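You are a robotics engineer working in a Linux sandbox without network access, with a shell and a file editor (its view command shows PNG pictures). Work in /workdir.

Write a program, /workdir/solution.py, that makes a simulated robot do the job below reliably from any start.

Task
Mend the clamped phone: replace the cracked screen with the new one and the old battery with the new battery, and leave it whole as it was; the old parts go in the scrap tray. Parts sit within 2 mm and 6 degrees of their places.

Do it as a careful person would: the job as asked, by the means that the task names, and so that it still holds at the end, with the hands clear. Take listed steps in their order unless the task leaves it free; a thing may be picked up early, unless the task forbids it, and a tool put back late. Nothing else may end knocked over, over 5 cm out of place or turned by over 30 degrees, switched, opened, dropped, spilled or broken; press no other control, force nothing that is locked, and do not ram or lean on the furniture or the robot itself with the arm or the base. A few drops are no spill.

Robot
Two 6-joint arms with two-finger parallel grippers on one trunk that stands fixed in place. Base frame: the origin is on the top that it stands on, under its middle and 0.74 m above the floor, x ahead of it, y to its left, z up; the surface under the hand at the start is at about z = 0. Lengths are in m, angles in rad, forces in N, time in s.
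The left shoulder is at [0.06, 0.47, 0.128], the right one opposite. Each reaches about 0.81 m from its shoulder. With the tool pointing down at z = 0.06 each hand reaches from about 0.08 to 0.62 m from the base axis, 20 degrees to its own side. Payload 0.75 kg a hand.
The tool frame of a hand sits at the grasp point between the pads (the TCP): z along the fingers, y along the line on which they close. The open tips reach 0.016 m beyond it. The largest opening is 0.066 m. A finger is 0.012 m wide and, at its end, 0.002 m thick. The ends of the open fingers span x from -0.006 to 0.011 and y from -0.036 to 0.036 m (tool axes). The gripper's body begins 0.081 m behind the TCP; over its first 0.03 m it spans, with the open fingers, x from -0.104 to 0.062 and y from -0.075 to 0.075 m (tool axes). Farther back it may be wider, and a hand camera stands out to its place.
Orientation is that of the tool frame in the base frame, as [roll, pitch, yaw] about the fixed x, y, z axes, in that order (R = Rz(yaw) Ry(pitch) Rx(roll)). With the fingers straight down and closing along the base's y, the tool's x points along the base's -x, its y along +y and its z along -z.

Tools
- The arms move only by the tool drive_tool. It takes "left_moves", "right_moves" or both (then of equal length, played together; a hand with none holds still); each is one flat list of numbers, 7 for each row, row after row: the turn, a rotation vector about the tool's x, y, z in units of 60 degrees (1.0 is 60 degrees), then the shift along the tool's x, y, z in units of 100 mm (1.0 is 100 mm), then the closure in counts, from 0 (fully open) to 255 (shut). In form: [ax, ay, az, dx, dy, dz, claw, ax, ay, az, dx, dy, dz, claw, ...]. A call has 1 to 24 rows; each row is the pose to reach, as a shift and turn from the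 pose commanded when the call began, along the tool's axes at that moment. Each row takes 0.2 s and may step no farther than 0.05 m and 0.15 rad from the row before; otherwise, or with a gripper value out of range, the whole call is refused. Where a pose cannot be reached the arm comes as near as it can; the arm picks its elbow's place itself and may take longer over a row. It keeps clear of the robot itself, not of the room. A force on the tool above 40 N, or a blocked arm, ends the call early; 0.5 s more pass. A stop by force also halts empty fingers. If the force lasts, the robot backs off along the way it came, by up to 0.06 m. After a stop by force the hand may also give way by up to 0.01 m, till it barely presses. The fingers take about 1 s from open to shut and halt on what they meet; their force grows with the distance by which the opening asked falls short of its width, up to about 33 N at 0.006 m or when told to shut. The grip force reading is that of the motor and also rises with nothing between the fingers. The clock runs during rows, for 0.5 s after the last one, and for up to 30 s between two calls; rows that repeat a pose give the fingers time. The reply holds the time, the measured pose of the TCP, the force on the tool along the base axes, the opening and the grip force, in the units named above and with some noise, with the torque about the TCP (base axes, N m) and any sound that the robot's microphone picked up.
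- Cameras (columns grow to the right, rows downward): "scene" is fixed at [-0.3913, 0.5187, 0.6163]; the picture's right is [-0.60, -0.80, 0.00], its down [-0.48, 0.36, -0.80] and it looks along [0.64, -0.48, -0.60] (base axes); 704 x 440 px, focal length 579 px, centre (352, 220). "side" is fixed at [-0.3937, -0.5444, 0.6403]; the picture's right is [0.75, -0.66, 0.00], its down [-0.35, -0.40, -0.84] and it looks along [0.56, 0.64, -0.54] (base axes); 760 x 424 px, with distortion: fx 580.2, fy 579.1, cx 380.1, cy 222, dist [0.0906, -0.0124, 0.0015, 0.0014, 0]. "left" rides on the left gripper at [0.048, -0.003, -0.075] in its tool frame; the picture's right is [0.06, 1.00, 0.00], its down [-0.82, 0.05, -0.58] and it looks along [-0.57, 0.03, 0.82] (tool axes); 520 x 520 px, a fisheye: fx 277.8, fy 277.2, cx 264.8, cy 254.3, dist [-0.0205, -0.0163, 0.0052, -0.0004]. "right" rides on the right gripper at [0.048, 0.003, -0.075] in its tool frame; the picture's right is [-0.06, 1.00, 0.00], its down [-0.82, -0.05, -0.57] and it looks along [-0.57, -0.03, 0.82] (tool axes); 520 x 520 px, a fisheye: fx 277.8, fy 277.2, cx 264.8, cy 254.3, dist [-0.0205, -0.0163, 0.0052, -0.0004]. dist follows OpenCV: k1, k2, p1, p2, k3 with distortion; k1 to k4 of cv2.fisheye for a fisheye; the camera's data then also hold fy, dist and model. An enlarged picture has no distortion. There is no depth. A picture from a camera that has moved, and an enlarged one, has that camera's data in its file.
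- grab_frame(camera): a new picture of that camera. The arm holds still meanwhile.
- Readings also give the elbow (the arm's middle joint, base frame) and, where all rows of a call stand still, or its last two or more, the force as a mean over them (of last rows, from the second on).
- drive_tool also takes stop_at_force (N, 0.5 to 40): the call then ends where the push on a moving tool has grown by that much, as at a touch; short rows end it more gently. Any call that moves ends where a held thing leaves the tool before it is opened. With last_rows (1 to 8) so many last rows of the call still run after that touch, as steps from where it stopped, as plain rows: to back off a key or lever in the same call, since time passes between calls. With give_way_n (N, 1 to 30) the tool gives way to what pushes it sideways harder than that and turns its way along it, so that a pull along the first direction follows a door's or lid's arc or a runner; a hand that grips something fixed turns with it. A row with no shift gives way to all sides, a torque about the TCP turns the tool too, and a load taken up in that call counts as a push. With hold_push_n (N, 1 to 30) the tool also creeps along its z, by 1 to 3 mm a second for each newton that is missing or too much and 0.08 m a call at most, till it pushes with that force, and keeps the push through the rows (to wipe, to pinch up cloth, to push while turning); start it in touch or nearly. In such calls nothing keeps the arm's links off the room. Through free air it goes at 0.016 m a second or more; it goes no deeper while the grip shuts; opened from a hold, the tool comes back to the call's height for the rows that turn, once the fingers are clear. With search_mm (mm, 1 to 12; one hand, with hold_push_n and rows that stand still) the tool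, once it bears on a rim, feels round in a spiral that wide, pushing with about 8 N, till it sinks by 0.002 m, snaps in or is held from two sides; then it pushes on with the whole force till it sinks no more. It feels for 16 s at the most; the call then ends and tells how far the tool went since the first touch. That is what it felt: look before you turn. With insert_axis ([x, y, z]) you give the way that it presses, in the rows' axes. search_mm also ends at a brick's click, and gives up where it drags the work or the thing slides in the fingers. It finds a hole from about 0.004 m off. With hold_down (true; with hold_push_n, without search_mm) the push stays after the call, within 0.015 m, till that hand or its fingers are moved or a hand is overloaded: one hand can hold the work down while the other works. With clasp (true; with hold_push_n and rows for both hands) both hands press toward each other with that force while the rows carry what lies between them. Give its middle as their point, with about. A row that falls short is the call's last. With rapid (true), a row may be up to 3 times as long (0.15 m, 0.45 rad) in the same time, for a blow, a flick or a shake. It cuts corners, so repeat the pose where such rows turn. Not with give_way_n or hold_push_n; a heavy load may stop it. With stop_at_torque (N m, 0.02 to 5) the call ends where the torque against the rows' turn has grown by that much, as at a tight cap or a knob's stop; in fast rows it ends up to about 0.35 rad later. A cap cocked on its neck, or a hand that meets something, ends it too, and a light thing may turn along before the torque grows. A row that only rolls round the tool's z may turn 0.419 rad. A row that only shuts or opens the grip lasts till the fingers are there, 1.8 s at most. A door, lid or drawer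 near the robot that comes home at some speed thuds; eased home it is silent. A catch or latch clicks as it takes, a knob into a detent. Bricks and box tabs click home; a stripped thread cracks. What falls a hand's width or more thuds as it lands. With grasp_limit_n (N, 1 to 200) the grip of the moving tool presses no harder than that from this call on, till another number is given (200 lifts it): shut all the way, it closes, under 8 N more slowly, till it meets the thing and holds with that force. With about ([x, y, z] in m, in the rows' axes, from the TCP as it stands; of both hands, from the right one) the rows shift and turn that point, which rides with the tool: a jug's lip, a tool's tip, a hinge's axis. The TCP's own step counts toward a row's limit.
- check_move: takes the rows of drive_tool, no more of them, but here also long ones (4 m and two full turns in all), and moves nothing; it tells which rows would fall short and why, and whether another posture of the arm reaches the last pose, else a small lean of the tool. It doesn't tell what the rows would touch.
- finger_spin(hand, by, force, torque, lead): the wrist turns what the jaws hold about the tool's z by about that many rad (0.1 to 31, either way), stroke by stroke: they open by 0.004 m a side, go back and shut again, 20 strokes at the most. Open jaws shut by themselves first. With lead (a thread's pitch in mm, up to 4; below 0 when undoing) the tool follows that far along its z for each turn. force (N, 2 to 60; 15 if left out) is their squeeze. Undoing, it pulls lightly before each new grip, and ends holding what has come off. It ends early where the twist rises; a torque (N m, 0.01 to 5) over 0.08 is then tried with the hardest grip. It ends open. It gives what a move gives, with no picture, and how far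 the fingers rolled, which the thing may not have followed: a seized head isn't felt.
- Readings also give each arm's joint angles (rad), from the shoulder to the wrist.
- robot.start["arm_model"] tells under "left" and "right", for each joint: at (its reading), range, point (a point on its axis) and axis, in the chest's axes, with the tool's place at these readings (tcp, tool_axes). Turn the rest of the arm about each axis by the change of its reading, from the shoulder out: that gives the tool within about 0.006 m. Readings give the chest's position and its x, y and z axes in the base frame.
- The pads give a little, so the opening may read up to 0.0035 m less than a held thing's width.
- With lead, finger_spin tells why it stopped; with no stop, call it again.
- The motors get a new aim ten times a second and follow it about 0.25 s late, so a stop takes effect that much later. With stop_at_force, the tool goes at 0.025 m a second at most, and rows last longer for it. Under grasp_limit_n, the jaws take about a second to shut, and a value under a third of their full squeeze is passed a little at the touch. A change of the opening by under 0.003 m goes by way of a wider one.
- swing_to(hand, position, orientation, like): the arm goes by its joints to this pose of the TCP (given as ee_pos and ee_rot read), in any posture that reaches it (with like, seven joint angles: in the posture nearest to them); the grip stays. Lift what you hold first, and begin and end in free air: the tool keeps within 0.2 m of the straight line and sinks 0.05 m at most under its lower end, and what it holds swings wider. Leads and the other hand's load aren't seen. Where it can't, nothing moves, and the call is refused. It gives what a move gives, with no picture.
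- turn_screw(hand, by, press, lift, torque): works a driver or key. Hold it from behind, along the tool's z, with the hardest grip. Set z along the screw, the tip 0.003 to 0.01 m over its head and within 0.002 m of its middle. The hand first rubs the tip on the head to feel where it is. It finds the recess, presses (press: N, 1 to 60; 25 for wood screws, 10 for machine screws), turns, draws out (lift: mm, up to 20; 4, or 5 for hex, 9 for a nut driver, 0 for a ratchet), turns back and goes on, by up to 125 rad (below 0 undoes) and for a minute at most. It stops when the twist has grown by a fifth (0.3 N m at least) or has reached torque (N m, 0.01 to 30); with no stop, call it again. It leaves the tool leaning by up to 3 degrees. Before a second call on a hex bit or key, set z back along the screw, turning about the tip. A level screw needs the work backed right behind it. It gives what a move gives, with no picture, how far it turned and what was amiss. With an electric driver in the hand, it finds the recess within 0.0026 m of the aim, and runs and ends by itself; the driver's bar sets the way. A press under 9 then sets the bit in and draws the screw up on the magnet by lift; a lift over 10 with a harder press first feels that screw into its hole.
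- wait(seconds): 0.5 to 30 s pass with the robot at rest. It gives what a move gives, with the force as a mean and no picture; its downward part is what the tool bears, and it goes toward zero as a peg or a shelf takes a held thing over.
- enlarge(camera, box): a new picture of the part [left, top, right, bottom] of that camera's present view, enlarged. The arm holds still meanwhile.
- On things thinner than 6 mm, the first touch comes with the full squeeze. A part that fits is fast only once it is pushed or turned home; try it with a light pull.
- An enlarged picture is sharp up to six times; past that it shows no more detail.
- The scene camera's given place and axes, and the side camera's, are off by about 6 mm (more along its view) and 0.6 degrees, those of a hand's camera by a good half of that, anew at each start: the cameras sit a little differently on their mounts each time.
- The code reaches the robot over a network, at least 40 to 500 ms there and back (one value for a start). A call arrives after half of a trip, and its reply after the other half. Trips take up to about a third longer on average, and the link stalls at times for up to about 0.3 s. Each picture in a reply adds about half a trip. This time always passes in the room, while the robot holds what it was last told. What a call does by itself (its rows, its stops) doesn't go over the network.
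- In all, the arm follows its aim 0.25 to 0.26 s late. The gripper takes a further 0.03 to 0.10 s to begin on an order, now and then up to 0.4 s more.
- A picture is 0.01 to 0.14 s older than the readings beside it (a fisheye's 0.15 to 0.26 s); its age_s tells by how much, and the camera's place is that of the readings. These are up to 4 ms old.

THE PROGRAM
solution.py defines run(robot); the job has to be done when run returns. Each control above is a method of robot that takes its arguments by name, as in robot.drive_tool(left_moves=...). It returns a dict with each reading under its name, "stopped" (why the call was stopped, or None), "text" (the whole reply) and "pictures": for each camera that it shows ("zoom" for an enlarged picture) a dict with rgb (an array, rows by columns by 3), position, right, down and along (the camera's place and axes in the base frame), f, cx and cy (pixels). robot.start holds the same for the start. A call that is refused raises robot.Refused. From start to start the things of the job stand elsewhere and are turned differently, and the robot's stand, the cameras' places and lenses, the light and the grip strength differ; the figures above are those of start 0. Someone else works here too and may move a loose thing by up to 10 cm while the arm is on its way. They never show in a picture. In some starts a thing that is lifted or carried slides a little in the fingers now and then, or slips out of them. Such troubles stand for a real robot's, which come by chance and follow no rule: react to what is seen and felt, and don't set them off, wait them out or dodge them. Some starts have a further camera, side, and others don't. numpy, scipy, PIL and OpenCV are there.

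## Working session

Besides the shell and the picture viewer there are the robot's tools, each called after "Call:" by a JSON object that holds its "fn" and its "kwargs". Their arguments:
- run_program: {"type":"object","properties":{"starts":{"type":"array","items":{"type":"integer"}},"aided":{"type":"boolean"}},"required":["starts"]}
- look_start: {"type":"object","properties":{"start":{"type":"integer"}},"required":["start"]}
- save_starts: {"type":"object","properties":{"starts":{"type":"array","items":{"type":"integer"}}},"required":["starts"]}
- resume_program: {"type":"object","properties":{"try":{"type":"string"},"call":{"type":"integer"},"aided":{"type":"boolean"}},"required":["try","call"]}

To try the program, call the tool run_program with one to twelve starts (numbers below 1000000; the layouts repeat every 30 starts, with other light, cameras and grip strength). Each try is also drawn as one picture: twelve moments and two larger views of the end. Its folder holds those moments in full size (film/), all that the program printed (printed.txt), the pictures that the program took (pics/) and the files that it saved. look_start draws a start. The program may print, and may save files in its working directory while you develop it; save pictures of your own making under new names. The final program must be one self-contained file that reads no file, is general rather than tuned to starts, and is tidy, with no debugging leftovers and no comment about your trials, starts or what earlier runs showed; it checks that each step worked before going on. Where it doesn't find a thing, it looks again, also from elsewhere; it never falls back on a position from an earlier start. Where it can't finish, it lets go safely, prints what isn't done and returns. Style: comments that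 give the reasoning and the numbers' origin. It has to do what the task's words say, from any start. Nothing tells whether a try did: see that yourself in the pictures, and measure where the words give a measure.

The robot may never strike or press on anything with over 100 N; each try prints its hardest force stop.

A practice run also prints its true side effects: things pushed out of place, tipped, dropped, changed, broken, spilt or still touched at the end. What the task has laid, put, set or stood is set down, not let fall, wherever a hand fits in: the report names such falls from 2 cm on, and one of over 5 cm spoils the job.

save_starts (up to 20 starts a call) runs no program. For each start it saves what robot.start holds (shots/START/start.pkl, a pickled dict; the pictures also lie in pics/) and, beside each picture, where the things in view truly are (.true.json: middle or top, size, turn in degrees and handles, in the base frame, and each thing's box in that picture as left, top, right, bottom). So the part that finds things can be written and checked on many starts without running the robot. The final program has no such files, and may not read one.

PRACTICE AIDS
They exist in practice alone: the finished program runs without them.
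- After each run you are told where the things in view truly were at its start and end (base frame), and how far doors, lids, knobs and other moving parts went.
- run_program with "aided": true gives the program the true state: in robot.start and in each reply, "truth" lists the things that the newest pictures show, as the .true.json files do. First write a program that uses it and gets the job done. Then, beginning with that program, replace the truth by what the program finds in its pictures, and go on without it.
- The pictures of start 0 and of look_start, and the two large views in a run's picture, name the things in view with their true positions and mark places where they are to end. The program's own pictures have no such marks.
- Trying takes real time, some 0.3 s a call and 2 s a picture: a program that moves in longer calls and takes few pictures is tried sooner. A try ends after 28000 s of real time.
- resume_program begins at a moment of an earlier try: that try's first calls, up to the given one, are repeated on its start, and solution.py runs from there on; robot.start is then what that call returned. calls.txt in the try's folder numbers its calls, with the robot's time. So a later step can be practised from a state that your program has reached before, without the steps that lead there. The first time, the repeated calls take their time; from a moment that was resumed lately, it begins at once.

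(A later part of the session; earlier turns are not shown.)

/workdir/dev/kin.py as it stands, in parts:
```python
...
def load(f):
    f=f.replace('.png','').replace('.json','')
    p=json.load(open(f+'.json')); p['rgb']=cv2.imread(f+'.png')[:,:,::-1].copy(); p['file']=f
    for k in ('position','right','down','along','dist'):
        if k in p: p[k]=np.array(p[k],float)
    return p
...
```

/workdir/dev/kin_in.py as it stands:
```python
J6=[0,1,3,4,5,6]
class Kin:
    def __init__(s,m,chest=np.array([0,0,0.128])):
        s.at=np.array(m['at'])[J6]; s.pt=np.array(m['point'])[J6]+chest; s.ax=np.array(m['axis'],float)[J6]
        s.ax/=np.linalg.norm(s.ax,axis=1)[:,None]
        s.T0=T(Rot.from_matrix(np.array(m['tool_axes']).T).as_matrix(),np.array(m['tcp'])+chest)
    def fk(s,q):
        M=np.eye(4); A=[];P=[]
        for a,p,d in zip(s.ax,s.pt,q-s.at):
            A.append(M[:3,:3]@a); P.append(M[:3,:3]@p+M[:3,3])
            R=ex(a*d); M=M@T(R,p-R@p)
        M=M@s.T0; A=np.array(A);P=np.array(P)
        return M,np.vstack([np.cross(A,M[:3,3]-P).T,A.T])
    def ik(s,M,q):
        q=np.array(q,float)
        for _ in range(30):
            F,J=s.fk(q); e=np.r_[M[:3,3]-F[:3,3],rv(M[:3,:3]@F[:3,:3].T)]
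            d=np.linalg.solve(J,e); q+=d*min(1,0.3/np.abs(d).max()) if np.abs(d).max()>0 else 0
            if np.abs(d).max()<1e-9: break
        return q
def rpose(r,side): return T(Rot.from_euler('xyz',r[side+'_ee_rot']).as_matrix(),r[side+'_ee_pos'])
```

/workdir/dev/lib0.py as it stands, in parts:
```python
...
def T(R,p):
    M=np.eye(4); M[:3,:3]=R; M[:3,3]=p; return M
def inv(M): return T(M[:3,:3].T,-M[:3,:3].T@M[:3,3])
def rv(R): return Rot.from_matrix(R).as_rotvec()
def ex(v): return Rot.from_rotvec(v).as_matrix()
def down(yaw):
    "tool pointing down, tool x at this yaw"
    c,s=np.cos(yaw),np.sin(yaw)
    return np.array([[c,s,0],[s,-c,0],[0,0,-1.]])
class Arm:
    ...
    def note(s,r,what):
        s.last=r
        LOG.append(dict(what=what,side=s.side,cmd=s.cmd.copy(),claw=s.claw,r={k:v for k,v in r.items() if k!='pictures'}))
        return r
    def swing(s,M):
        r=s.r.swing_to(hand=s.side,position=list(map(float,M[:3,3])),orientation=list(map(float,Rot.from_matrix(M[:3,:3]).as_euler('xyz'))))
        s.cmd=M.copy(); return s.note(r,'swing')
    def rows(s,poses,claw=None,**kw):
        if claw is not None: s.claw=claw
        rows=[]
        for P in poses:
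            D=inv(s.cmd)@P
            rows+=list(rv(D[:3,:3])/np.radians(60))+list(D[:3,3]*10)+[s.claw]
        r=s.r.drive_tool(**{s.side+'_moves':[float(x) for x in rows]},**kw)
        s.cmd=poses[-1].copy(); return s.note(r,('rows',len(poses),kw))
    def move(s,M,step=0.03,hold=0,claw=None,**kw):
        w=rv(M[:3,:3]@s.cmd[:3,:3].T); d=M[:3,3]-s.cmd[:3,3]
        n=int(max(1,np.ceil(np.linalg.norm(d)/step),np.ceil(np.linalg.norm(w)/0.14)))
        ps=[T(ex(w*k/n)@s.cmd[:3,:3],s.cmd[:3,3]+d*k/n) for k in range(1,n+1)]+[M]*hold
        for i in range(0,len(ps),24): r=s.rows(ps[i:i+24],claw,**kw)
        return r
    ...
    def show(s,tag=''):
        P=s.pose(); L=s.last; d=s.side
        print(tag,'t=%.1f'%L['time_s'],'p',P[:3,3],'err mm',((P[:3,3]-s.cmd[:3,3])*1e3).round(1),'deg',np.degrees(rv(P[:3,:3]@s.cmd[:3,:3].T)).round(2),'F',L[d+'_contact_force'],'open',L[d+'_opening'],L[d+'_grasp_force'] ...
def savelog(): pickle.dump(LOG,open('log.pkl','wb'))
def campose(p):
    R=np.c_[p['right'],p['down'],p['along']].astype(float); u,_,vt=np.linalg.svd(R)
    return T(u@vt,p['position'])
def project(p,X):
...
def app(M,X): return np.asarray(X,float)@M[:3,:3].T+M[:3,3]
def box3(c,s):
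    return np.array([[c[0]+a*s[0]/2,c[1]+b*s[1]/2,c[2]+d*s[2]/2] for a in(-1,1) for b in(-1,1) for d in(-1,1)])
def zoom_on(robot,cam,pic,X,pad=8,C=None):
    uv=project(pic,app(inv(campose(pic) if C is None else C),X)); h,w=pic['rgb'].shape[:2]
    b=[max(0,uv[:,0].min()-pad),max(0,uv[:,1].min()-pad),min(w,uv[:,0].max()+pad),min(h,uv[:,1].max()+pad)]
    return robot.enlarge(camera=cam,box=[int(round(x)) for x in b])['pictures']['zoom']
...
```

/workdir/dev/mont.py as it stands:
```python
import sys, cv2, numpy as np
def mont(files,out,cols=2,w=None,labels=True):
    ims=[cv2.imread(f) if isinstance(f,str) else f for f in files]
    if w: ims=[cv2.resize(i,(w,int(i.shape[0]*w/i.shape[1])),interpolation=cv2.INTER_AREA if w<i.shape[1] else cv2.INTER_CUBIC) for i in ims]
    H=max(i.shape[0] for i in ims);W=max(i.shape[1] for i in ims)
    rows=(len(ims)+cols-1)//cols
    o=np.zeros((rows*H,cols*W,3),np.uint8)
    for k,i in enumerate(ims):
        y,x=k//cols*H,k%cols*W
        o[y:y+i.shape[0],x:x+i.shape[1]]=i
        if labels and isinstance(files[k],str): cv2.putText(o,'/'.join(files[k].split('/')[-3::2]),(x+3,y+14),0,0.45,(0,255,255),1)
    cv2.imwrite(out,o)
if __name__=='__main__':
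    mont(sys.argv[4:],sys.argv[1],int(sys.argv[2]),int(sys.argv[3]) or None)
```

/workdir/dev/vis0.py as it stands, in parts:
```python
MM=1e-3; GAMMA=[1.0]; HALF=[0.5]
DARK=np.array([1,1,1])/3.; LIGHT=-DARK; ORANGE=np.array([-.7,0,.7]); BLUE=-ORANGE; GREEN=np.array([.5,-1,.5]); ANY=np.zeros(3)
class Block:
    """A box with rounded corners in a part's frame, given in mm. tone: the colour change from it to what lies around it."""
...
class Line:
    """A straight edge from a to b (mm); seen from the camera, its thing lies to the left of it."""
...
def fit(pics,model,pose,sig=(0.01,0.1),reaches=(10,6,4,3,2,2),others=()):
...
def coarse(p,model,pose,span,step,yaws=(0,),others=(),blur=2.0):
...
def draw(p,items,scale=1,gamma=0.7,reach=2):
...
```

View /workdir/start0/pics/000_scene.png

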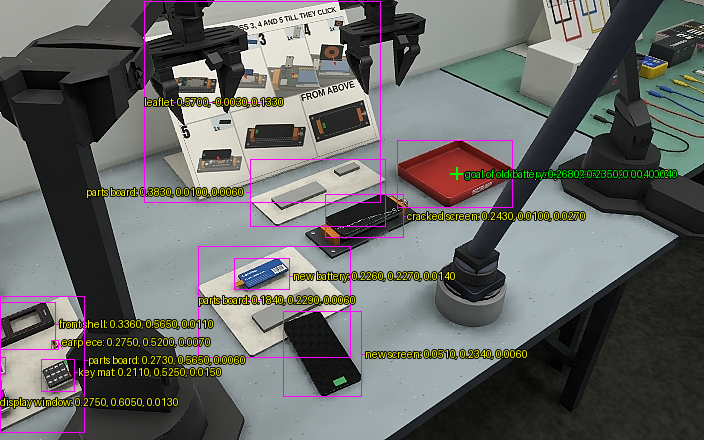

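```bash
cd /workdir; cat shots/0/pics/000_scene.true.json | head -50; cat runs/010_start0/calls.txt | head -12; sed -n 1,200p dev/c4.py | head -60
```

```text
{"time_s": 0.0, "things": [{"name": "new battery", "centre": [0.226, 0.227, 0.014], "size": [0.085, 0.034, 0.004], "yaw": -90.0, "tilt": 0, "foot_top_z": [0.012, 0.016], "box": [234, 258, 289, 289]}, {"name": "new screen", "centre": [0.051, 0.234, 0.006], "size": [0.132, 0.06, 0.005], "yaw": -9.0, "tilt": 2, "foot_top_z": [0.0, 0.011], "box": [283, 311, 361, 396]}, {"name": "cracked screen", "centre": [0.243, 0.01, 0.027], "size": [0.132, 0.06, 0.005], "yaw": -90.0, "tilt": 0, "foot_top_z": [0.024, 0.03], "box": [325, 194, 403, 237]}, {"name": "scrap", "top": [0.268, -0.235, 0.004], "size": [0.174, 0.144], "yaw": -90.0}, {"name": "parts board", "centre": [0.383, 0.01, 0.006], "size": [0.25, 0.1, 0.012], "yaw": -90.0, "tilt": 0, "foot_top_z": [0.0, 0.012], "box": [250, 159, 385, 226]}, {"name": "scrap tray", "centre": [0.268, -0.235, 0.012], "size": [0.18, 0.15, 0.024], "yaw": -90.0, "tilt": 0, "foot_top_z": [0.0, 0.024], "box": [397, 140, 512, 207]}, {"name": "leaflet", "centre": [0.57, -0.003, 0.133], "size": [0.42, 0.193, 0.265], "yaw": -92.0, "tilt": 0, "foot_top_z": [0.0, 0.265], "box": [144, 1, 380, 202]}, {"name": "parts board", "centre": [0.184, 0.229, 0.006], "size": [0.17, 0.17, 0.012], "yaw": -90.0, "tilt": 0, "foot_top_z": [0.0, 0.012], "box": [198, 246, 350, 357]}, {"name": "earpiece", "centre": [0.275, 0.52, 0.007], "size": [0.006, 0.014, 0.004], "yaw": -90.0, "tilt": 0, "foot_top_z": [0.005, 0.009], "box": [51, 340, 58, 349]}, {"name": "key mat", "centre": [0.211, 0.525, 0.015], "size": [0.043, 0.037, 0.007], "yaw": -90.0, "tilt": 0, "foot_top_z": [0.012, 0.019], "box": [41, 359, 74, 391]}, {"name":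 "front shell", "centre": [0.336, 0.565, 0.011], "size": [0.112, 0.047, 0.011], "yaw": -90.0, "tilt": 0, "foot_top_z": [0.005, 0.016], "box": [0, 302, 55, 349]}, {"name": "parts board", "centre": [0.273, 0.565, 0.006], "size": [0.17, 0.19, 0.012], "yaw": -90.0, "tilt": 0, "foot_top_z": [0.0, 0.012], "box": [0, 296, 84, 432]}, {"name": "display window", "centre": [0.275, 0.605, 0.013], "size": [0.044, 0.038, 0.002], "yaw": -90.0, "tilt": 0, "foot_top_z": [0.012, 0.014], "box": [0, 357, 5, 374]}]}1 1.4 s swing_to
2 3.1 s swing_to
3 4.4 s drive_tool
4 4.5 s enlarge
5 5.8 s drive_tool
6 6.0 s enlarge
7 7.3 s drive_tool
8 7.4 s enlarge
9 10.7 s drive_tool
10 10.9 s enlarge
11 14.2 s drive_tool
12 14.3 s enlarge
from dv import *
P='runs/006_start0/pics/'
for a,b in (('047_left','048_zoom'),('050_left','051_zoom'),('053_left','054_zoom'),('060_left','061_zoom'),('004_right','005_zoom'),('008_right','009_zoom'),('035_right','036_zoom')):
    F,Z=load(P+a),load(P+b); k=Z['f']/F['f']
    u,v=np.meshgrid(np.arange(520.),np.arange(520.)); uv=project(F,ray(Z,np.stack([u,v],-1))).astype(np.float32)
    g=lambda p:((p['rgb']/255.)**2.2).mean(2).astype(np.float32)
    A=cv2.remap(g(F),uv,None,cv2.INTER_CUBIC); B=cv2.GaussianBlur(g(Z),(0,0),0.6*k)
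    A=cv2.GaussianBlur(A,(0,0),1.5);B=cv2.GaussianBlur(B,(0,0),1.5)
    out=[]
    for y in (20,180,340):
        for x in (20,180,340):
            w=np.eye(2,3,dtype=np.float32)
            try:
                cc,w=cv2.findTransformECC(B[y:y+160,x:x+160],A[y:y+160,x:x+160],w,cv2.MOTION_TRANSLATION,(3,100,1e-6),None,1)
                out.append('%5.2f,%5.2f'%tuple(w[:,2]) if cc>0.985 else '     -     ')
            except Exception: out.append('     x     ')
    print(b,'k=%.2f'%k,' | '.join(out))
```

```bash
cd /workdir; cat > dev/e7.py <<'EOF'
def holder_model(screen=True):
    m=[Block((-40,40),(-98,98),(0,6),1,DARK,1,gap=4),
      Block((-20,20),(67.2,79.2),(6,23),0.5,ORANGE,0.6,sides='xXY',gap=1.5),
      Block((-20,20),(-79.2,-67.2),(6,23),0.5,ORANGE,0.6,sides='xXy',gap=1.5),
      Block((-29,29),(-65,65),(6,24),0),Block((-8,8),(-100,-80),(6,23),0)]
    if screen: m+=[Block((-29.8,29.8),(-66,66),(29,29.2),6.5,DARK,0,top=True,gap=3)]
    return m
FP=dict(a=(9.48,-.07,16.04),b=(-.8,-.26,15.57),c=(-17.29,4.44,-29),d=(17.21,20.66,-26))
def finger_model(o=66):
    m=[]
    for sg in (1,-1):
        A,B,C,D=[(x,sg*(o/2+y),z) for x,y,z in FP.values()]
        for u,v,n,tr in ((D,A,14,(0.0,0.93)),(A,B,8,(0.2,0.8)),(B,C,16,(0.04,1))):
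            m.append(Line(u,v,DARK,n,tr) if sg>0 else Line(v,u,DARK,n,(1-tr[1],1-tr[0])))
    return m
def rpose(r,side): return T(Rot.from_euler('xyz',r[side+'_ee_rot']).as_matrix(),r[side+'_ee_pos'])
class Hand(Arm):
    def __init__(s,robot,side):
        Arm.__init__(s,robot,side); st=robot.start
        p=dict(st['pictures'][side]); s.N=inv(campose(p))@rpose(st,side); m=finger_model()
        M,sc=coarse(p,m,s.N,0.008,0.0005,blur=2)
        s.cal=fit([p],m,M,sig=(0.004,0.005),reaches=(12,8,6,4,3,2))[0]
        s.dR=np.eye(3); s.dp=np.zeros(3); s.K=Kin(st['arm_model'][side])
    def mask(s,p):
        o=s.last[s.side+'_opening']*1e3; m=np.zeros(p['rgb'].shape[:2],np.uint8)
        for sg in (1,-1):
            A,B,C,D=[np.array((x,sg*(o/2+y),z)) for x,y,z in FP.values()]
            ring=[A,B,C,C+(C-B)*0.6,C+(10,sg*40,-30),D+(D-A)*0.7,D,A]
            X=np.concatenate([np.linspace(a,b,12) for a,b in zip(ring,ring[1:])])*MM
            X=app(s.cal,X); X[:,2]=np.maximum(X[:,2],0.002)
            cv2.fillPoly(m,[np.clip(project(p,X),-3000,3000).astype(np.int32)],1)
        k=int(4*p['f']/278)
        p['mask']=cv2.dilate(m,np.ones((2*k+1,2*k+1),np.uint8)); return p
    def grab(s):
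        r=s.r.grab_frame(camera=s.side); s.note(r,'grab') if s.side+'_ee_pos' in r else None
        return s.mask(dict(r['pictures'][s.side]))
    def zoom(s,p,X,pad=6):
        return s.mask(dict(zoom_on(s.r,s.side,p,X,pad,C=s.cam(p))))
    def cam(s,p):
        C=campose(p); return T(s.dR@C[:3,:3],C[:3,3]+s.dp)
    def locate(s,H,screen=True,first=False):
        p=s.grab(); m=holder_model(screen); M=inv(s.cam(p))@H
        if first:
            M,sc=coarse(p,m,M,0.03,0.002,yaws=np.radians([-6,-3,0,3,6]),blur=3)
            M,info=fit([p],m,M,sig=(0.01,0.05),reaches=(14,10,8,6,4,3,2,2))
        else: M,info=fit([p],m,M,sig=(0.004,0.02),reaches=(10,8,6,4,3,2,2))
        C=H@inv(M); R=campose(p); s.dR=C[:3,:3]@R[:3,:3].T; s.dp=C[:3,3]-R[:3,3]
        s.true=C@s.cal; s.pic=p
        print(' locate good %.2f n %d rms %.2f'%(info['good'],info['n'],info['rms']),'dp',(s.dp*1e3).round(1),'dR',np.degrees(rv(s.dR)).round(2),'tool',((s.true[:3,3]-H[:3,3])*1e3).round(1))
        return s.true
    def toward(s,G,gain=1):
        return T(ex(gain*rv(G[:3,:3]@s.true[:3,:3].T))@s.cmd[:3,:3],s.cmd[:3,3]+gain*(G[:3,3]-s.true[:3,3]))
    def err(s,G): return np.r_[(s.true[:3,3]-G[:3,3])*1e3,np.degrees(rv(s.true[:3,:3]@G[:3,:3].T))].round(2)
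def thing(truth,name): return [t for t in (truth['things'] if isinstance(truth,dict) else truth) if t['name']==name][0]
EOF
cat > dev/e8.py <<'EOF'
def run(robot):
    A=Hand(robot,'right'); L=Hand(robot,'left')
    c=thing(robot.start['truth'],'cracked screen')['centre']; H=T(np.eye(3),[c[0],c[1],0])
    L.swing(T(down(np.pi),[0.30,0.35,0.22]))
    R=down(-np.pi/2); at=lambda x,y,z:T(R,H[:3,3]+np.array([x,y,z])*MM)
    A.swing(at(0,0,130)); A.locate(H,first=True)
    for z,n in ((100,2),(70,2),(52,6)):
        G=at(0,4.3,z)
        for i in range(n):
            A.swing(A.toward(G)); A.show(); A.locate(H); print('  err',A.err(G))
    cv2.imwrite('a.png',draw(A.pic,[(holder_model(),inv(A.cam(A.pic))@H)],2))
    G=at(0,4.3,41.5)
    for i in range(3):
        A.swing(A.toward(G)); A.show(); A.locate(H); print('  err',A.err(G))
    cv2.imwrite('b.png',draw(A.pic,[(holder_model(),inv(A.cam(A.pic))@H)],2))
    A.rows([A.cmd]*3,claw=255); A.show('closed'); print(A.last['text']); A.locate(H); print('  err',A.err(G))
    M=A.cmd.copy()
    for k in range(1,9):
        A.move(T(M[:3,:3],M[:3,3]+[0,0,0.005*k])); A.show('up'); print(A.last['text'].splitlines()[:1],[ (k,v) for k,v in A.last.items() if 'sound' in k])
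    A.grab(); robot.grab_frame(camera='scene')
    savelog()
EOF
cat dev/lib0.py dev/kin_in.py dev/vis0.py dev/e7.py dev/e8.py > solution.py
```

```text
(no output)
```

Call:
{"fn": "run_program", "kwargs": {"starts": [0], "aided": true}}

```text
start 0: the program ran to its end; ended at 28 s after 41 calls; force stops 0; side effects: rp cracked is still touched; picture: runs/011_start0/film.png
truly, at the start (base frame, m): new battery middle [0.226, 0.227, 0.014], turned -90.0 degrees; new screen middle [0.051, 0.234, 0.006], turned -9.0 degrees; cracked screen middle [0.243, 0.01, 0.027], turned -90.0 degrees; scrap top [0.268, -0.235, 0.004], turned -90.0 degrees; parts board middle [0.383, 0.01, 0.006], turned -90.0 degrees; scrap tray middle [0.268, -0.235, 0.012], turned -90.0 degrees; leaflet middle [0.57, -0.003, 0.133], turned -92.0 degrees; parts board middle [0.184, 0.229, 0.006], turned -90.0 degrees; earpiece middle [0.275, 0.52, 0.007], turned -90.0 degrees; key mat middle [0.211, 0.525, 0.015], turned -90.0 degrees; front shell middle [0.336, 0.565, 0.011], turned -90.0 degrees; parts board middle [0.273, 0.565, 0.006], turned -90.0 degrees; display window middle [0.275, 0.605, 0.013], turned -90.0 degrees
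truly, at the end (base frame, m): new battery middle [0.226, 0.227, 0.014], turned -90.0 degrees; connector bracket middle [0.243, 0.045, 0.025], turned -90.0 degrees; coil plate middle [0.243, -0.001, 0.025], turned -90.0 degrees; new screen middle [0.051, 0.234, 0.006], turned -9.0 degrees; cracked screen middle [0.242, 0.008, 0.054], turned -90.0 degrees; old battery middle [0.243, 0.005, 0.023], turned -90.0 degrees; scrap top [0.268, -0.235, 0.004], turned -90.0 degrees; parts board middle [0.383, 0.01, 0.006], turned -90.0 degrees; parts board middle [0.184, 0.229, 0.006], turned -90.0 degrees; scrap tray middle [0.268, -0.235, 0.012], turned -90.0 degrees; earpiece middle [0.275, 0.52, 0.007], turned -90.0 degrees; key mat middle [0.211, 0.525, 0.015], turned -90.0 degrees; front shell middle [0.336, 0.565, 0.011], turned -90.0 degrees; parts board middle [0.273, 0.565, 0.006], turned -90.0 degrees; leaflet middle [0.57, -0.003, 0.133], turned -92.0 degrees; display window middle [0.275, 0.605, 0.013], turned -90.0 degrees
2.4 -4.5 -9.3] deg [-1.22  0.55  0.02] F [-2.7, -7.0, -0.1] open 0.0662 0.0 
 locate good 0.80 n 221 rms 0.38 dp [-10.7   3.7   6. ] dR [ 2.3  -1.15 -3.68] tool [-2.1  1.9 40.7]
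  err [-2.09 -2.37 -0.78 -0.21  0.18  0.18]
closed t=20.4 p [0.2467 0.0043 0.0393] err mm [-0.3 -4.9 -9.7] deg [-1.51  0.59 -0.15] F [-1.5, -4.9, 1.3] open 0.0586 32.5 
time_s: 20.4
left_ee_pos: [0.2989, 0.3492, 0.2149]
left_ee_rot: [3.131, -0.019, 3.14]
left_contact_force: [0.6, -0.8, 0.7]
left_mean force: [0.98, -1.16, 0.39]
left_wrist_torque: [0.03, 0.02, 0.02]
left_opening: 0.0659
left_grasp_force: 0.1
left_joint angles: [0.468, -0.284, 0.0, 1.916, 0.0, 1.532, 0.466]
left_elbow: [0.036, 0.4837, 0.4342]
right_ee_pos: [0.2467, 0.0043, 0.0393]
right_ee_rot: [3.12, -0.045, -1.505]
right_contact_force: [-1.5, -4.9, 1.3]
right_mean force: [-2.66, -6.57, 0.14]
right_wrist_torque: [0.1, -0.24, 0.01]
right_opening: 0.0586
right_grasp_force: 32.5
right_joint angles: [1.196, 0.668, 0.0, 1.199, 0.0, 1.325, -0.442]
right_elbow: [0.1429, -0.2518, 0.3293]
right joints allow a turn about the tool's z of: [3.491, -2.618]
chest position: [-0.0, 0.0, 0.1281]
chest axes: [[1.0, 0.0, 0.0], [0.0, 1.0, 0.0], [0.0, 0.0, 1.0]]
 locate good 0.66 n 244 rms 0.26 dp [-10.7   4.    6.4] dR [ 1.86 -1.18 -3.65] tool [-0.1  1.5 40.7]
  err [-0.06 -2.83 -0.82 -0.89  0.13  0.1 ]
up t=21.5 p [0.2467 0.0043 0.0393] err mm [ -0.3  -4.9 -14.7] deg [-1.51  0.59 -0.15] F [-1.8, -5.4, -5.0] open 0.0586 33.0 
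['time_s: 21.5'] []
up t=22.4 p [0.2461 0.0038 0.0421] err mm [ -0.9  -5.4 -16.9] deg [-1.92  0.73 -0.1 ] F [-0.6, -4.2, -1.7] open 0.0586 33.0 
['time_s: 22.4'] []
up t=23.2 p [0.2458 0.0028 0.0442] err mm [ -1.2  -6.4 -19.8] deg [-2.33  0.88 -0.11] F [-1.3, -1.7, -2.0] open 0.0586 32.8 
['time_s: 23.2'] []
up t=24.0 p [0.2456 0.0023 0.0463] err mm [ -1.4  -6.9 -22.7] deg [-2.68  0.97 -0.18] F [0.0, -1.8, -3.8] open 0.0586 33.4 
['time_s: 24.0'] []
up t=24.9 p [0.2454 0.0021 0.0493] err mm [ -1.6  -7.1 -24.7] deg [-2.86  1.07 -0.13] F [-0.4, 0.4, -2.8] open 0.0586 32.8 
['time_s: 24.9'] []
up t=25.7 p [0.2457 0.0027 0.0545] err mm [ -1.3  -6.5 -24.5] deg [-2.86  1.07 -0.07] F [-0.2, -0.9, -2.8] open 0.0586 33.1 
['time_s: 25.7'] []
up t=26.6 p [0.2458 0.0033 0.0601] err mm [ -1.2  -5.9 -23.9] deg [-2.86  1.07 -0.07] F [0.4, 0.3, -3.1] open 0.0586 32.9 
['time_s: 26.6'] []
up t=27.4 p [0.2456 0.0029 0.0656] err mm [ -1.4  -6.3 -23.4] deg [-2.86  1.07 -0.07] F [0.2, -1.3, -3.7] open 0.0586 33.3 
['time_s: 27.4'] []
```

```bash
cd /workdir; head -50 runs/011_start0/printed.txt; ls runs/011_start0 runs/011_start0/pics; python3 dev/mont.py dev/m1.png 2 760 runs/011_start0/a.png runs/011_start0/b.png
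```

```text
 locate good 0.92 n 313 rms 0.37 dp [-11.    2.7   6.3] dR [ 1.8  -1.04 -3.96] tool [ -4.1   1.2 121.4]
 t=4.7 p [0.2452 0.012  0.1029] err mm [-1.9 -1.1 -5.7] deg [-1.12  0.16 -0.15] F [-0.1, -0.6, 1.9] open 0.0662 0.0 
 locate good 0.90 n 305 rms 0.37 dp [-11.2   2.8   8.7] dR [ 2.13 -1.14 -3.96] tool [ -1.5   8.6 106.5]
  err [-1.49  4.3   6.46  0.68 -0.51  0.38]
 t=5.8 p [0.2453 0.0089 0.0936] err mm [-3.3  0.1 -8.5] deg [-1.    0.13  0.23] F [-0.1, 1.3, 1.3] open 0.0662 0.1 
 locate good 0.92 n 307 rms 0.40 dp [-11.8   3.6   6.3] dR [ 1.93 -1.27 -3.5 ] tool [-1.8  5.6 95.1]
  err [-1.77  1.31 -4.89  0.02 -0.1   0.72]
 t=7.0 p [0.2474 0.0077 0.0724] err mm [-3.   0.2 -4.6] deg [-0.87  0.23  0.54] F [-0.1, 2.6, 2.0] open 0.0662 0.1 
 locate good 0.84 n 298 rms 0.32 dp [-10.7   3.6   7.2] dR [ 1.79 -1.17 -3.62] tool [ 0.8  4.4 74.6]
  err [0.81 0.1  4.57 0.09 0.18 0.22]
 t=8.1 p [0.2472 0.0068 0.0672] err mm [-2.4 -0.6 -5.3] deg [-0.79  0.52  0.65] F [0.2, 2.1, 2.0] open 0.0662 0.1 
 locate good 0.82 n 297 rms 0.31 dp [-11.    3.8   6.5] dR [ 1.72 -1.13 -3.62] tool [ 0.5  3.6 68.9]
  err [ 0.46 -0.74 -1.09 -0.04  0.28  0.19]
 t=9.3 p [0.2483 0.007  0.0511] err mm [-0.8 -1.2 -4.5] deg [-0.58  0.53  0.21] F [1.3, 1.3, 2.2] open 0.0662 0.1 
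 locate good 0.70 n 277 rms 0.29 dp [-10.9   3.1   8.1] dR [ 1.98 -1.17 -3.62] tool [ 1.3  3.3 53.7]
  err [ 1.31 -1.04  1.68  0.32 -0.   -0.5 ]
 t=10.4 p [0.2484 0.0054 0.046 ] err mm [ 0.6 -3.8 -7.9] deg [-1.01  0.6  -0.24] F [-2.0, -4.1, 0.4] open 0.0662 0.0 
 locate good 0.74 n 263 rms 0.31 dp [-10.6   4.4   8.2] dR [ 2.47 -1.38 -3.61] tool [ 1.9  3.7 49.6]
  err [ 1.86 -0.6  -2.42  0.14 -0.11 -0.47]
 t=11.6 p [0.2475 0.0045 0.0456] err mm [  1.6  -5.3 -10.7] deg [-1.28  0.63 -0.72] F [-1.6, -4.7, -0.3] open 0.0662 0.0 
 locate good 0.71 n 276 rms 0.31 dp [-10.8   3.6   6.1] dR [ 1.98 -1.22 -3.65] tool [ 1.   0.9 47. ]
  err [ 1.   -3.37 -5.03 -0.62  0.2  -0.48]
 t=12.7 p [0.2458 0.0061 0.047 ] err mm [  0.9  -7.1 -14.3] deg [-1.79  0.71 -0.91] F [-1.8, -5.6, -0.5] open 0.0662 0.1 
 locate good 0.71 n 277 rms 0.33 dp [-10.7   2.8   5.2] dR [ 1.88 -1.17 -3.69] tool [-0.9  2.1 48. ]
  err [-0.92 -2.16 -3.96 -0.6   0.19 -0.19]
 t=13.8 p [0.2467 0.0083 0.0502] err mm [  0.9  -7.  -15.1] deg [-1.97  0.63 -0.74] F [-1.2, -3.7, -1.3] open 0.0662 0.0 
 locate good 0.72 n 265 rms 0.34 dp [-10.8   3.5   6.2] dR [ 1.87 -1.11 -3.65] tool [ 0.   5.1 51.7]
  err [ 0.04  0.76 -0.29 -0.26 -0.05  0.14]
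 t=14.9 p [0.2466 0.0087 0.0504] err mm [  0.8  -5.9 -15.2] deg [-2.12  0.6  -0.49] F [-0.2, -1.3, -1.3] open 0.0662 0.1 
 locate good 0.72 n 261 rms 0.33 dp [-10.5   3.6   6.2] dR [ 1.93 -1.1  -3.64] tool [ 0.1  5.6 51.9]
  err [ 0.09  1.26 -0.07 -0.13 -0.07  0.17]
 t=16.2 p [0.2467 0.011  0.0462] err mm [ 1.  -2.3 -9. ] deg [-1.26  0.43 -0.42] F [1.7, 3.4, 0.8] open 0.0662 0.1 
 locate good 0.74 n 242 rms 0.30 dp [-10.9   3.8   6.8] dR [ 1.84 -1.   -3.65] tool [-0.   8.1 48. ]
  err [-0.    3.83  6.5   0.81 -0.19  0.18]
 t=17.3 p [0.2456 0.0077 0.0404] err mm [-0.1 -1.8 -8.3] deg [-0.91  0.26 -0.19] F [2.0, 1.9, 1.1] open 0.0662 0.0 
 locate good 0.84 n 207 rms 0.37 dp [-10.8   3.4   5.4] dR [ 2.23 -1.03 -3.68] tool [-1.3  4.6 41.1]
  err [-1.31  0.27 -0.38  0.64 -0.05  0.17]
 t=18.5 p [0.2446 0.0047 0.0397] err mm [-2.4 -4.5 -9.3] deg [-1.22  0.55  0.02] F [-2.7, -7.0, -0.1] open 0.0662 0.0 
 locate good 0.80 n 221 rms 0.38 dp [-10.7   3.7   6. ] dR [ 2.3  -1.15 -3.68] tool [-2.1  1.9 40.7]
  err [-2.09 -2.37 -0.78 -0.21  0.18  0.18]
closed t=20.4 p [0.2467 0.0043 0.0393] err mm [-0.3 -4.9 -9.7] deg [-1.51  0.59 -0.15] F [-1.5, -4.9, 1.3] open 0.0586 32.5 
time_s: 20.4
left_ee_pos: [0.2989, 0.3492, 0.2149]
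left_ee_rot: [3.131, -0.019, 3.14]
left_contact_force: [0.6, -0.8, 0.7]
left_mean force: [0.98, -1.16, 0.39]
left_wrist_torque: [0.03, 0.02, 0.02]
left_opening: 0.0659
left_grasp_force: 0.1
left_joint angles: [0.468, -0.284, 0.0, 1.916, 0.0, 1.532, 0.466]
runs/011_start0:
a.png
b.png
calls.txt
film
film.png
log.pkl
pics
printed.txt
solution.py

runs/011_start0/pics:
000_left.json
000_left.png
000_right.json
000_right.png
000_scene.json
000_scene.png
000_side.json
000_side.png
003_right.json
003_right.png
005_right.json
005_right.png
008_right.json
008_right.png
010_right.json
010_right.png
012_right.json
012_right.png
014_right.json
014_right.png
016_right.json
016_right.png
019_right.json
019_right.png
021_right.json
021_right.png
023_right.json
023_right.png
025_right.json
025_right.png
027_right.json
027_right.png
030_right.json
030_right.png
032_right.json
032_right.png
034_right.json
034_right.png
045_right.json
045_right.png
046_scene.json
046_scene.png
```

View /workdir/runs/011_start0/film.png

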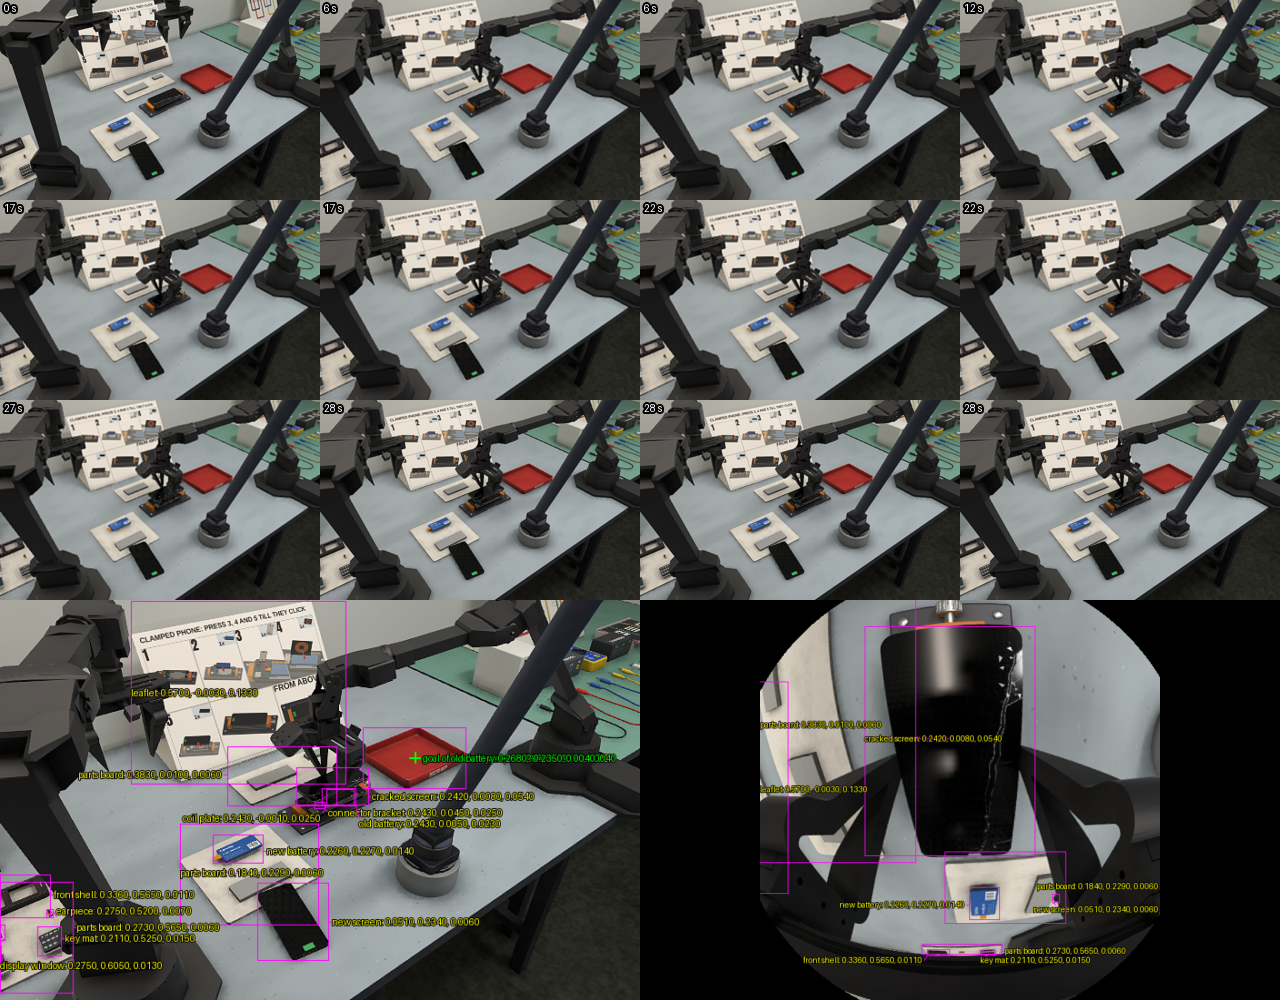

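```bash
cd /workdir; cat > dev/e9.py <<'EOF'
def run(robot):
    st=pickle.load(open('/workdir/shots/0/start.pkl','rb')); now=robot.start; robot.start=st
    A=Hand(robot,'right'); A.last=now; A.claw=255
    H=T(np.eye(3),[.243,.01,0]); A.dp=np.array([-10.8,3.5,6.3])*MM; A.dR=ex(np.radians([1.85,-1.15,-3.65]))
    R=A.dR.T@down(-np.pi/2); at=lambda x,y,z,R=R:T(R,H[:3,3]+np.array([x+8,y-2,z+2])*MM)
    A.swing(at(0,0,110)); A.swing(at(25,-245,110)); A.show(); A.grab(); A.swing(at(25,-245,50)); A.show()
    M=A.cmd.copy(); A.move(T(R,M[:3,3]-[0,0,0.05]),step=0.003,stop_at_force=4); A.show('down'); print(A.last['text'][:300])
    A.rows([A.cmd]*3,claw=0); A.show('open'); A.swing(at(25,-245,110)); A.grab()
    for yaw,x,y,z in ((-90,0,20,130),(-90,0,30,75),(-90,0,60,75),(0,-20,0,75),(180,20,0,75),(-135,15,40,75),(-45,-15,20,75),(90,0,0,85)):
        A.swing(at(x,y,z,A.dR.T@down(np.radians(yaw)))); A.show(); A.locate(H,False,first=True); p=A.pic
        A.zoom(p,app(H,box3([0,0,.024],[.062,.134,.004])))
        A.zoom(p,app(H,box3([0,.035,.024],[.05,.04,.004])))
        A.zoom(p,app(H,box3([0,-.011,.024],[.06,.06,.004])))
    savelog()
EOF
cat dev/lib0.py dev/kin_in.py dev/vis0.py dev/e7.py dev/e9.py > solution.py; tail -3 runs/011_start0/calls.txt
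```

```text
39 27.4 s drive_tool
40 27.5 s grab_frame
41 27.7 s grab_frame
```

Call:
{"fn": "resume_program", "kwargs": {"try": "011_start0", "call": 41, "aided": true}}

```text
start 0: the program ran to its end; ended at 63 s after 48 calls; force stops 0; side effects: none; picture: runs/012_start0/film.png
truly, at the start (base frame, m): new battery middle [0.226, 0.227, 0.014], turned -90.0 degrees; new screen middle [0.051, 0.234, 0.006], turned -9.0 degrees; cracked screen middle [0.243, 0.01, 0.027], turned -90.0 degrees; scrap top [0.268, -0.235, 0.004], turned -90.0 degrees; parts board middle [0.383, 0.01, 0.006], turned -90.0 degrees; scrap tray middle [0.268, -0.235, 0.012], turned -90.0 degrees; leaflet middle [0.57, -0.003, 0.133], turned -92.0 degrees; parts board middle [0.184, 0.229, 0.006], turned -90.0 degrees; earpiece middle [0.275, 0.52, 0.007], turned -90.0 degrees; key mat middle [0.211, 0.525, 0.015], turned -90.0 degrees; front shell middle [0.336, 0.565, 0.011], turned -90.0 degrees; parts board middle [0.273, 0.565, 0.006], turned -90.0 degrees; display window middle [0.275, 0.605, 0.013], turned -90.0 degrees
truly, at the end (base frame, m): new battery middle [0.226, 0.227, 0.014], turned -90.0 degrees; connector bracket middle [0.243, 0.045, 0.025], turned -90.0 degrees; coil plate middle [0.243, -0.001, 0.025], turned -90.0 degrees; new screen middle [0.051, 0.234, 0.006], turned -9.0 degrees; cracked screen middle [0.273, -0.232, 0.007], turned -90.0 degrees; old battery middle [0.243, 0.005, 0.023], turned -90.0 degrees; scrap top [0.268, -0.235, 0.004], turned -90.0 degrees; parts board middle [0.383, 0.01, 0.006], turned -90.0 degrees; parts board middle [0.184, 0.229, 0.006], turned -90.0 degrees; scrap tray middle [0.268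, -0.235, 0.012], turned -90.0 degrees; earpiece middle [0.275, 0.52, 0.007], turned -90.0 degrees; key mat middle [0.211, 0.525, 0.015], turned -90.0 degrees; front shell middle [0.336, 0.565, 0.011], turned -90.0 degrees; parts board middle [0.273, 0.565, 0.006], turned -90.0 degrees; leaflet middle [0.57, -0.003, 0.133], turned -92.0 degrees; display window middle [0.275, 0.605, 0.013], turned -90.0 degrees
[-0.6, 1.2, 1.6] open 0.0586 32.9 
down t=35.2 p [ 0.2744 -0.2366  0.0201] err mm [-1.6  0.4 18.1] deg [-0.04  0.31  0.15] F [-0.2, -1.2, 1.4] open 0.0586 33.4 stopped in row 13 (right hand): the force on the tool changed by as much as was asked; the commanded pose now lies on the row's line, as far along as the tool got
time_s: 35.2
left_ee_pos: [0.2987, 0.3496, 0.215]
left_ee_rot: [3.131, -0.019, 3.14]
left_contact_force: [0.9, 0.2, -0.5]
left_wrist_torque: [0.0, 0.04, -0.02]
left_opening: 0.0659
left_grasp_force: 0.0
left_joint angles: [0.468, -0.286, 0.0, 1.918, 0.0, 1.532, 0.464]
left_elbow: [0.0336, 0.4828, 0.
open t=36.7 p [ 0.2744 -0.2366  0.0201] err mm [-1.6  0.4 18.1] deg [-0.04  0.31  0.15] F [0.1, 0.4, -0.8] open 0.066 0.1 
 t=40.2 p [0.2518 0.0243 0.1212] err mm [  0.8  -3.7 -10.8] deg [-1.48  0.27  0.31] F [-4.1, -10.3, -1.9] open 0.066 0.1 
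 locate good 0.84 n 188 rms 0.25 dp [-8.4 -0.5  5.9] dR [ 2.42 -0.48 -3.67] tool [  6.6  17.9 122.4]
 t=42.2 p [0.2528 0.0356 0.0717] err mm [ 1.8 -2.4 -5.3] deg [-0.83  0.4  -0.11] F [0.8, 1.0, 1.8] open 0.066 0.0 
 locate good 0.90 n 124 rms 0.31 dp [-7.4  3.8  8.3] dR [ 2.03 -0.13 -3.82] tool [ 8.1 33.  74.8]
 t=44.5 p [0.2527 0.0633 0.0657] err mm [  1.7  -4.7 -11.3] deg [-1.53  0.82  0.13] F [-3.9, -11.1, -0.8] open 0.066 0.1 
 locate good 0.89 n 112 rms 0.34 dp [-8.6  4.4  5.7] dR [ 1.62 -0.23 -3.7 ] tool [ 6.8 60.5 66.6]
 t=47.6 p [0.2323 0.0056 0.0591] err mm [  1.3  -2.4 -17.9] deg [-2.13  0.63 -0.87] F [3.3, 8.4, -0.1] open 0.066 0.0 
 locate good 0.87 n 149 rms 0.31 dp [-3.9 -0.5  9.2] dR [ 1.44 -0.23 -3.92] tool [-14.1   2.6  61.4]
 t=51.7 p [0.2661 0.0048 0.0668] err mm [ -4.9  -3.2 -10.2] deg [-1.53  0.7   0.49] F [-2.8, -8.1, -0.5] open 0.066 0.0 
 locate good 0.87 n 165 rms 0.30 dp [-2.   9.1  7.6] dR [ 1.34 -0.13 -3.57] tool [21.7  1.1 68.5]
 t=54.1 p [0.2663 0.0433 0.0663] err mm [  0.3  -4.7 -10.7] deg [-1.31  0.54 -0.73] F [-4.2, -10.0, -1.1] open 0.066 0.0 
 locate good 0.87 n 143 rms 0.28 dp [-7.4  6.   6.8] dR [ 1.79 -0.39 -4.52] tool [21.  38.3 67.5]
 t=57.2 p [0.238  0.0243 0.0572] err mm [  2.   -3.7 -19.8] deg [-2.07  0.67 -1.01] F [3.6, 10.1, -0.5] open 0.066 0.0 
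 locate good 0.88 n 145 rms 0.22 dp [-10.9  -0.8   7.9] dR [ 2.02 -1.73 -3.86] tool [-9.6 20.3 58.8]
 t=62.0 p [0.2473 0.0066 0.0683] err mm [ -3.7  -1.4 -18.7] deg [-2.02  0.95  0.88] F [3.8, 9.1, -0.8] open 0.066 0.0 
 locate good 0.86 n 170 rms 0.33 dp [-1.7  6.3  8.1] dR [ 0.6  -1.71 -3.26] tool [ 0.1  3.9 69.7]
```

```bash
cd /workdir; ls runs/012_start0/pics | grep png | tr '\n' ' '; cd runs/012_start0/pics; z=($(ls *zoom.png)); python3 ../../../dev/mont.py /workdir/dev/m1.png 3 520 ${z[@]:0:6}
```

```text
047_scene.png 050_right.png 056_right.png 058_right.png 060_zoom.png 061_zoom.png 062_zoom.png 064_right.png 065_zoom.png 066_zoom.png 067_zoom.png 069_right.png 070_zoom.png 071_zoom.png 072_zoom.png 075_right.png 076_zoom.png 077_zoom.png 078_zoom.png 081_right.png 082_zoom.png 083_zoom.png 084_zoom.png 086_right.png 087_zoom.png 088_zoom.png 089_zoom.png 092_right.png 093_zoom.png 094_zoom.png 095_zoom.png 097_right.png 098_zoom.png 100_zoom.png 101_zoom.png 
```

View /workdir/dev/m1.png

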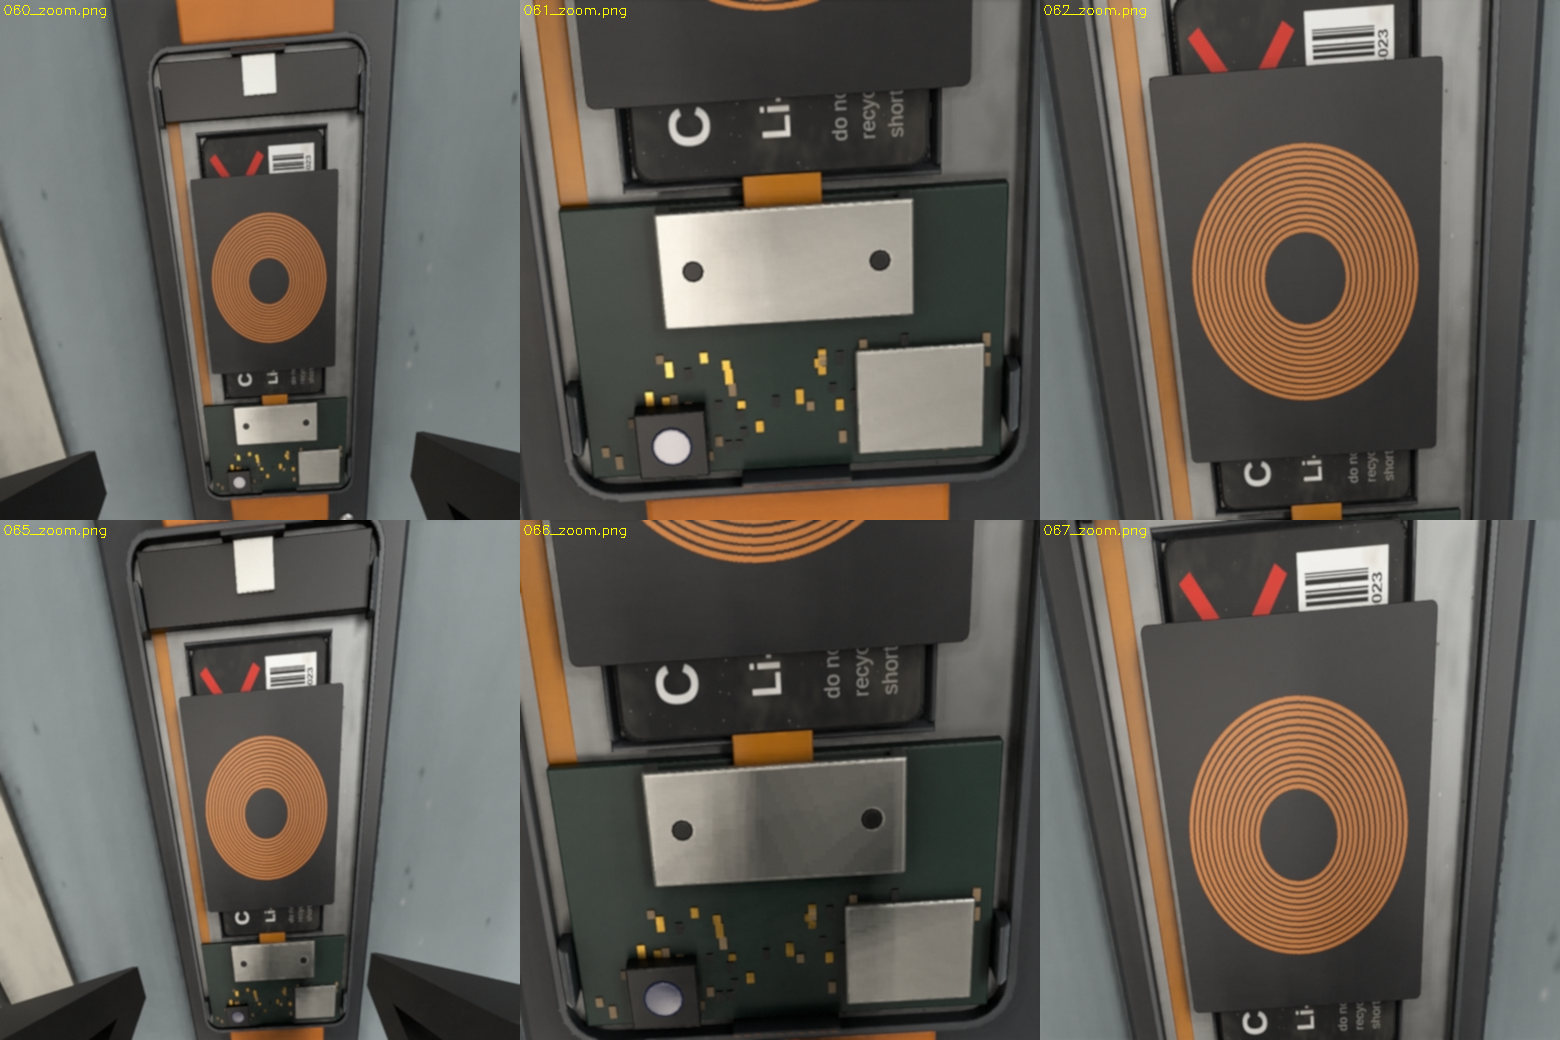

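```bash
cd /workdir/runs/012_start0/pics; python3 ../../../dev/mont.py /workdir/dev/m1.png 3 520 076_zoom.png 077_zoom.png 078_zoom.png 082_zoom.png 083_zoom.png 084_zoom.png 088_zoom.png 094_zoom.png 100_zoom.png; python3 -c "
import json
for t in json.load(open('097_right.true.json'))['things']: print(t)
" ; ls | grep true | head -3
```

```text
Traceback (most recent call last):
  File "<string>", line 3, in <module>
    for t in json.load(open('097_right.true.json'))['things']: print(t)
                       ~~~~^^^^^^^^^^^^^^^^^^^^^^^
FileNotFoundError: [Errno 2] No such file or directory: '097_right.true.json'
```

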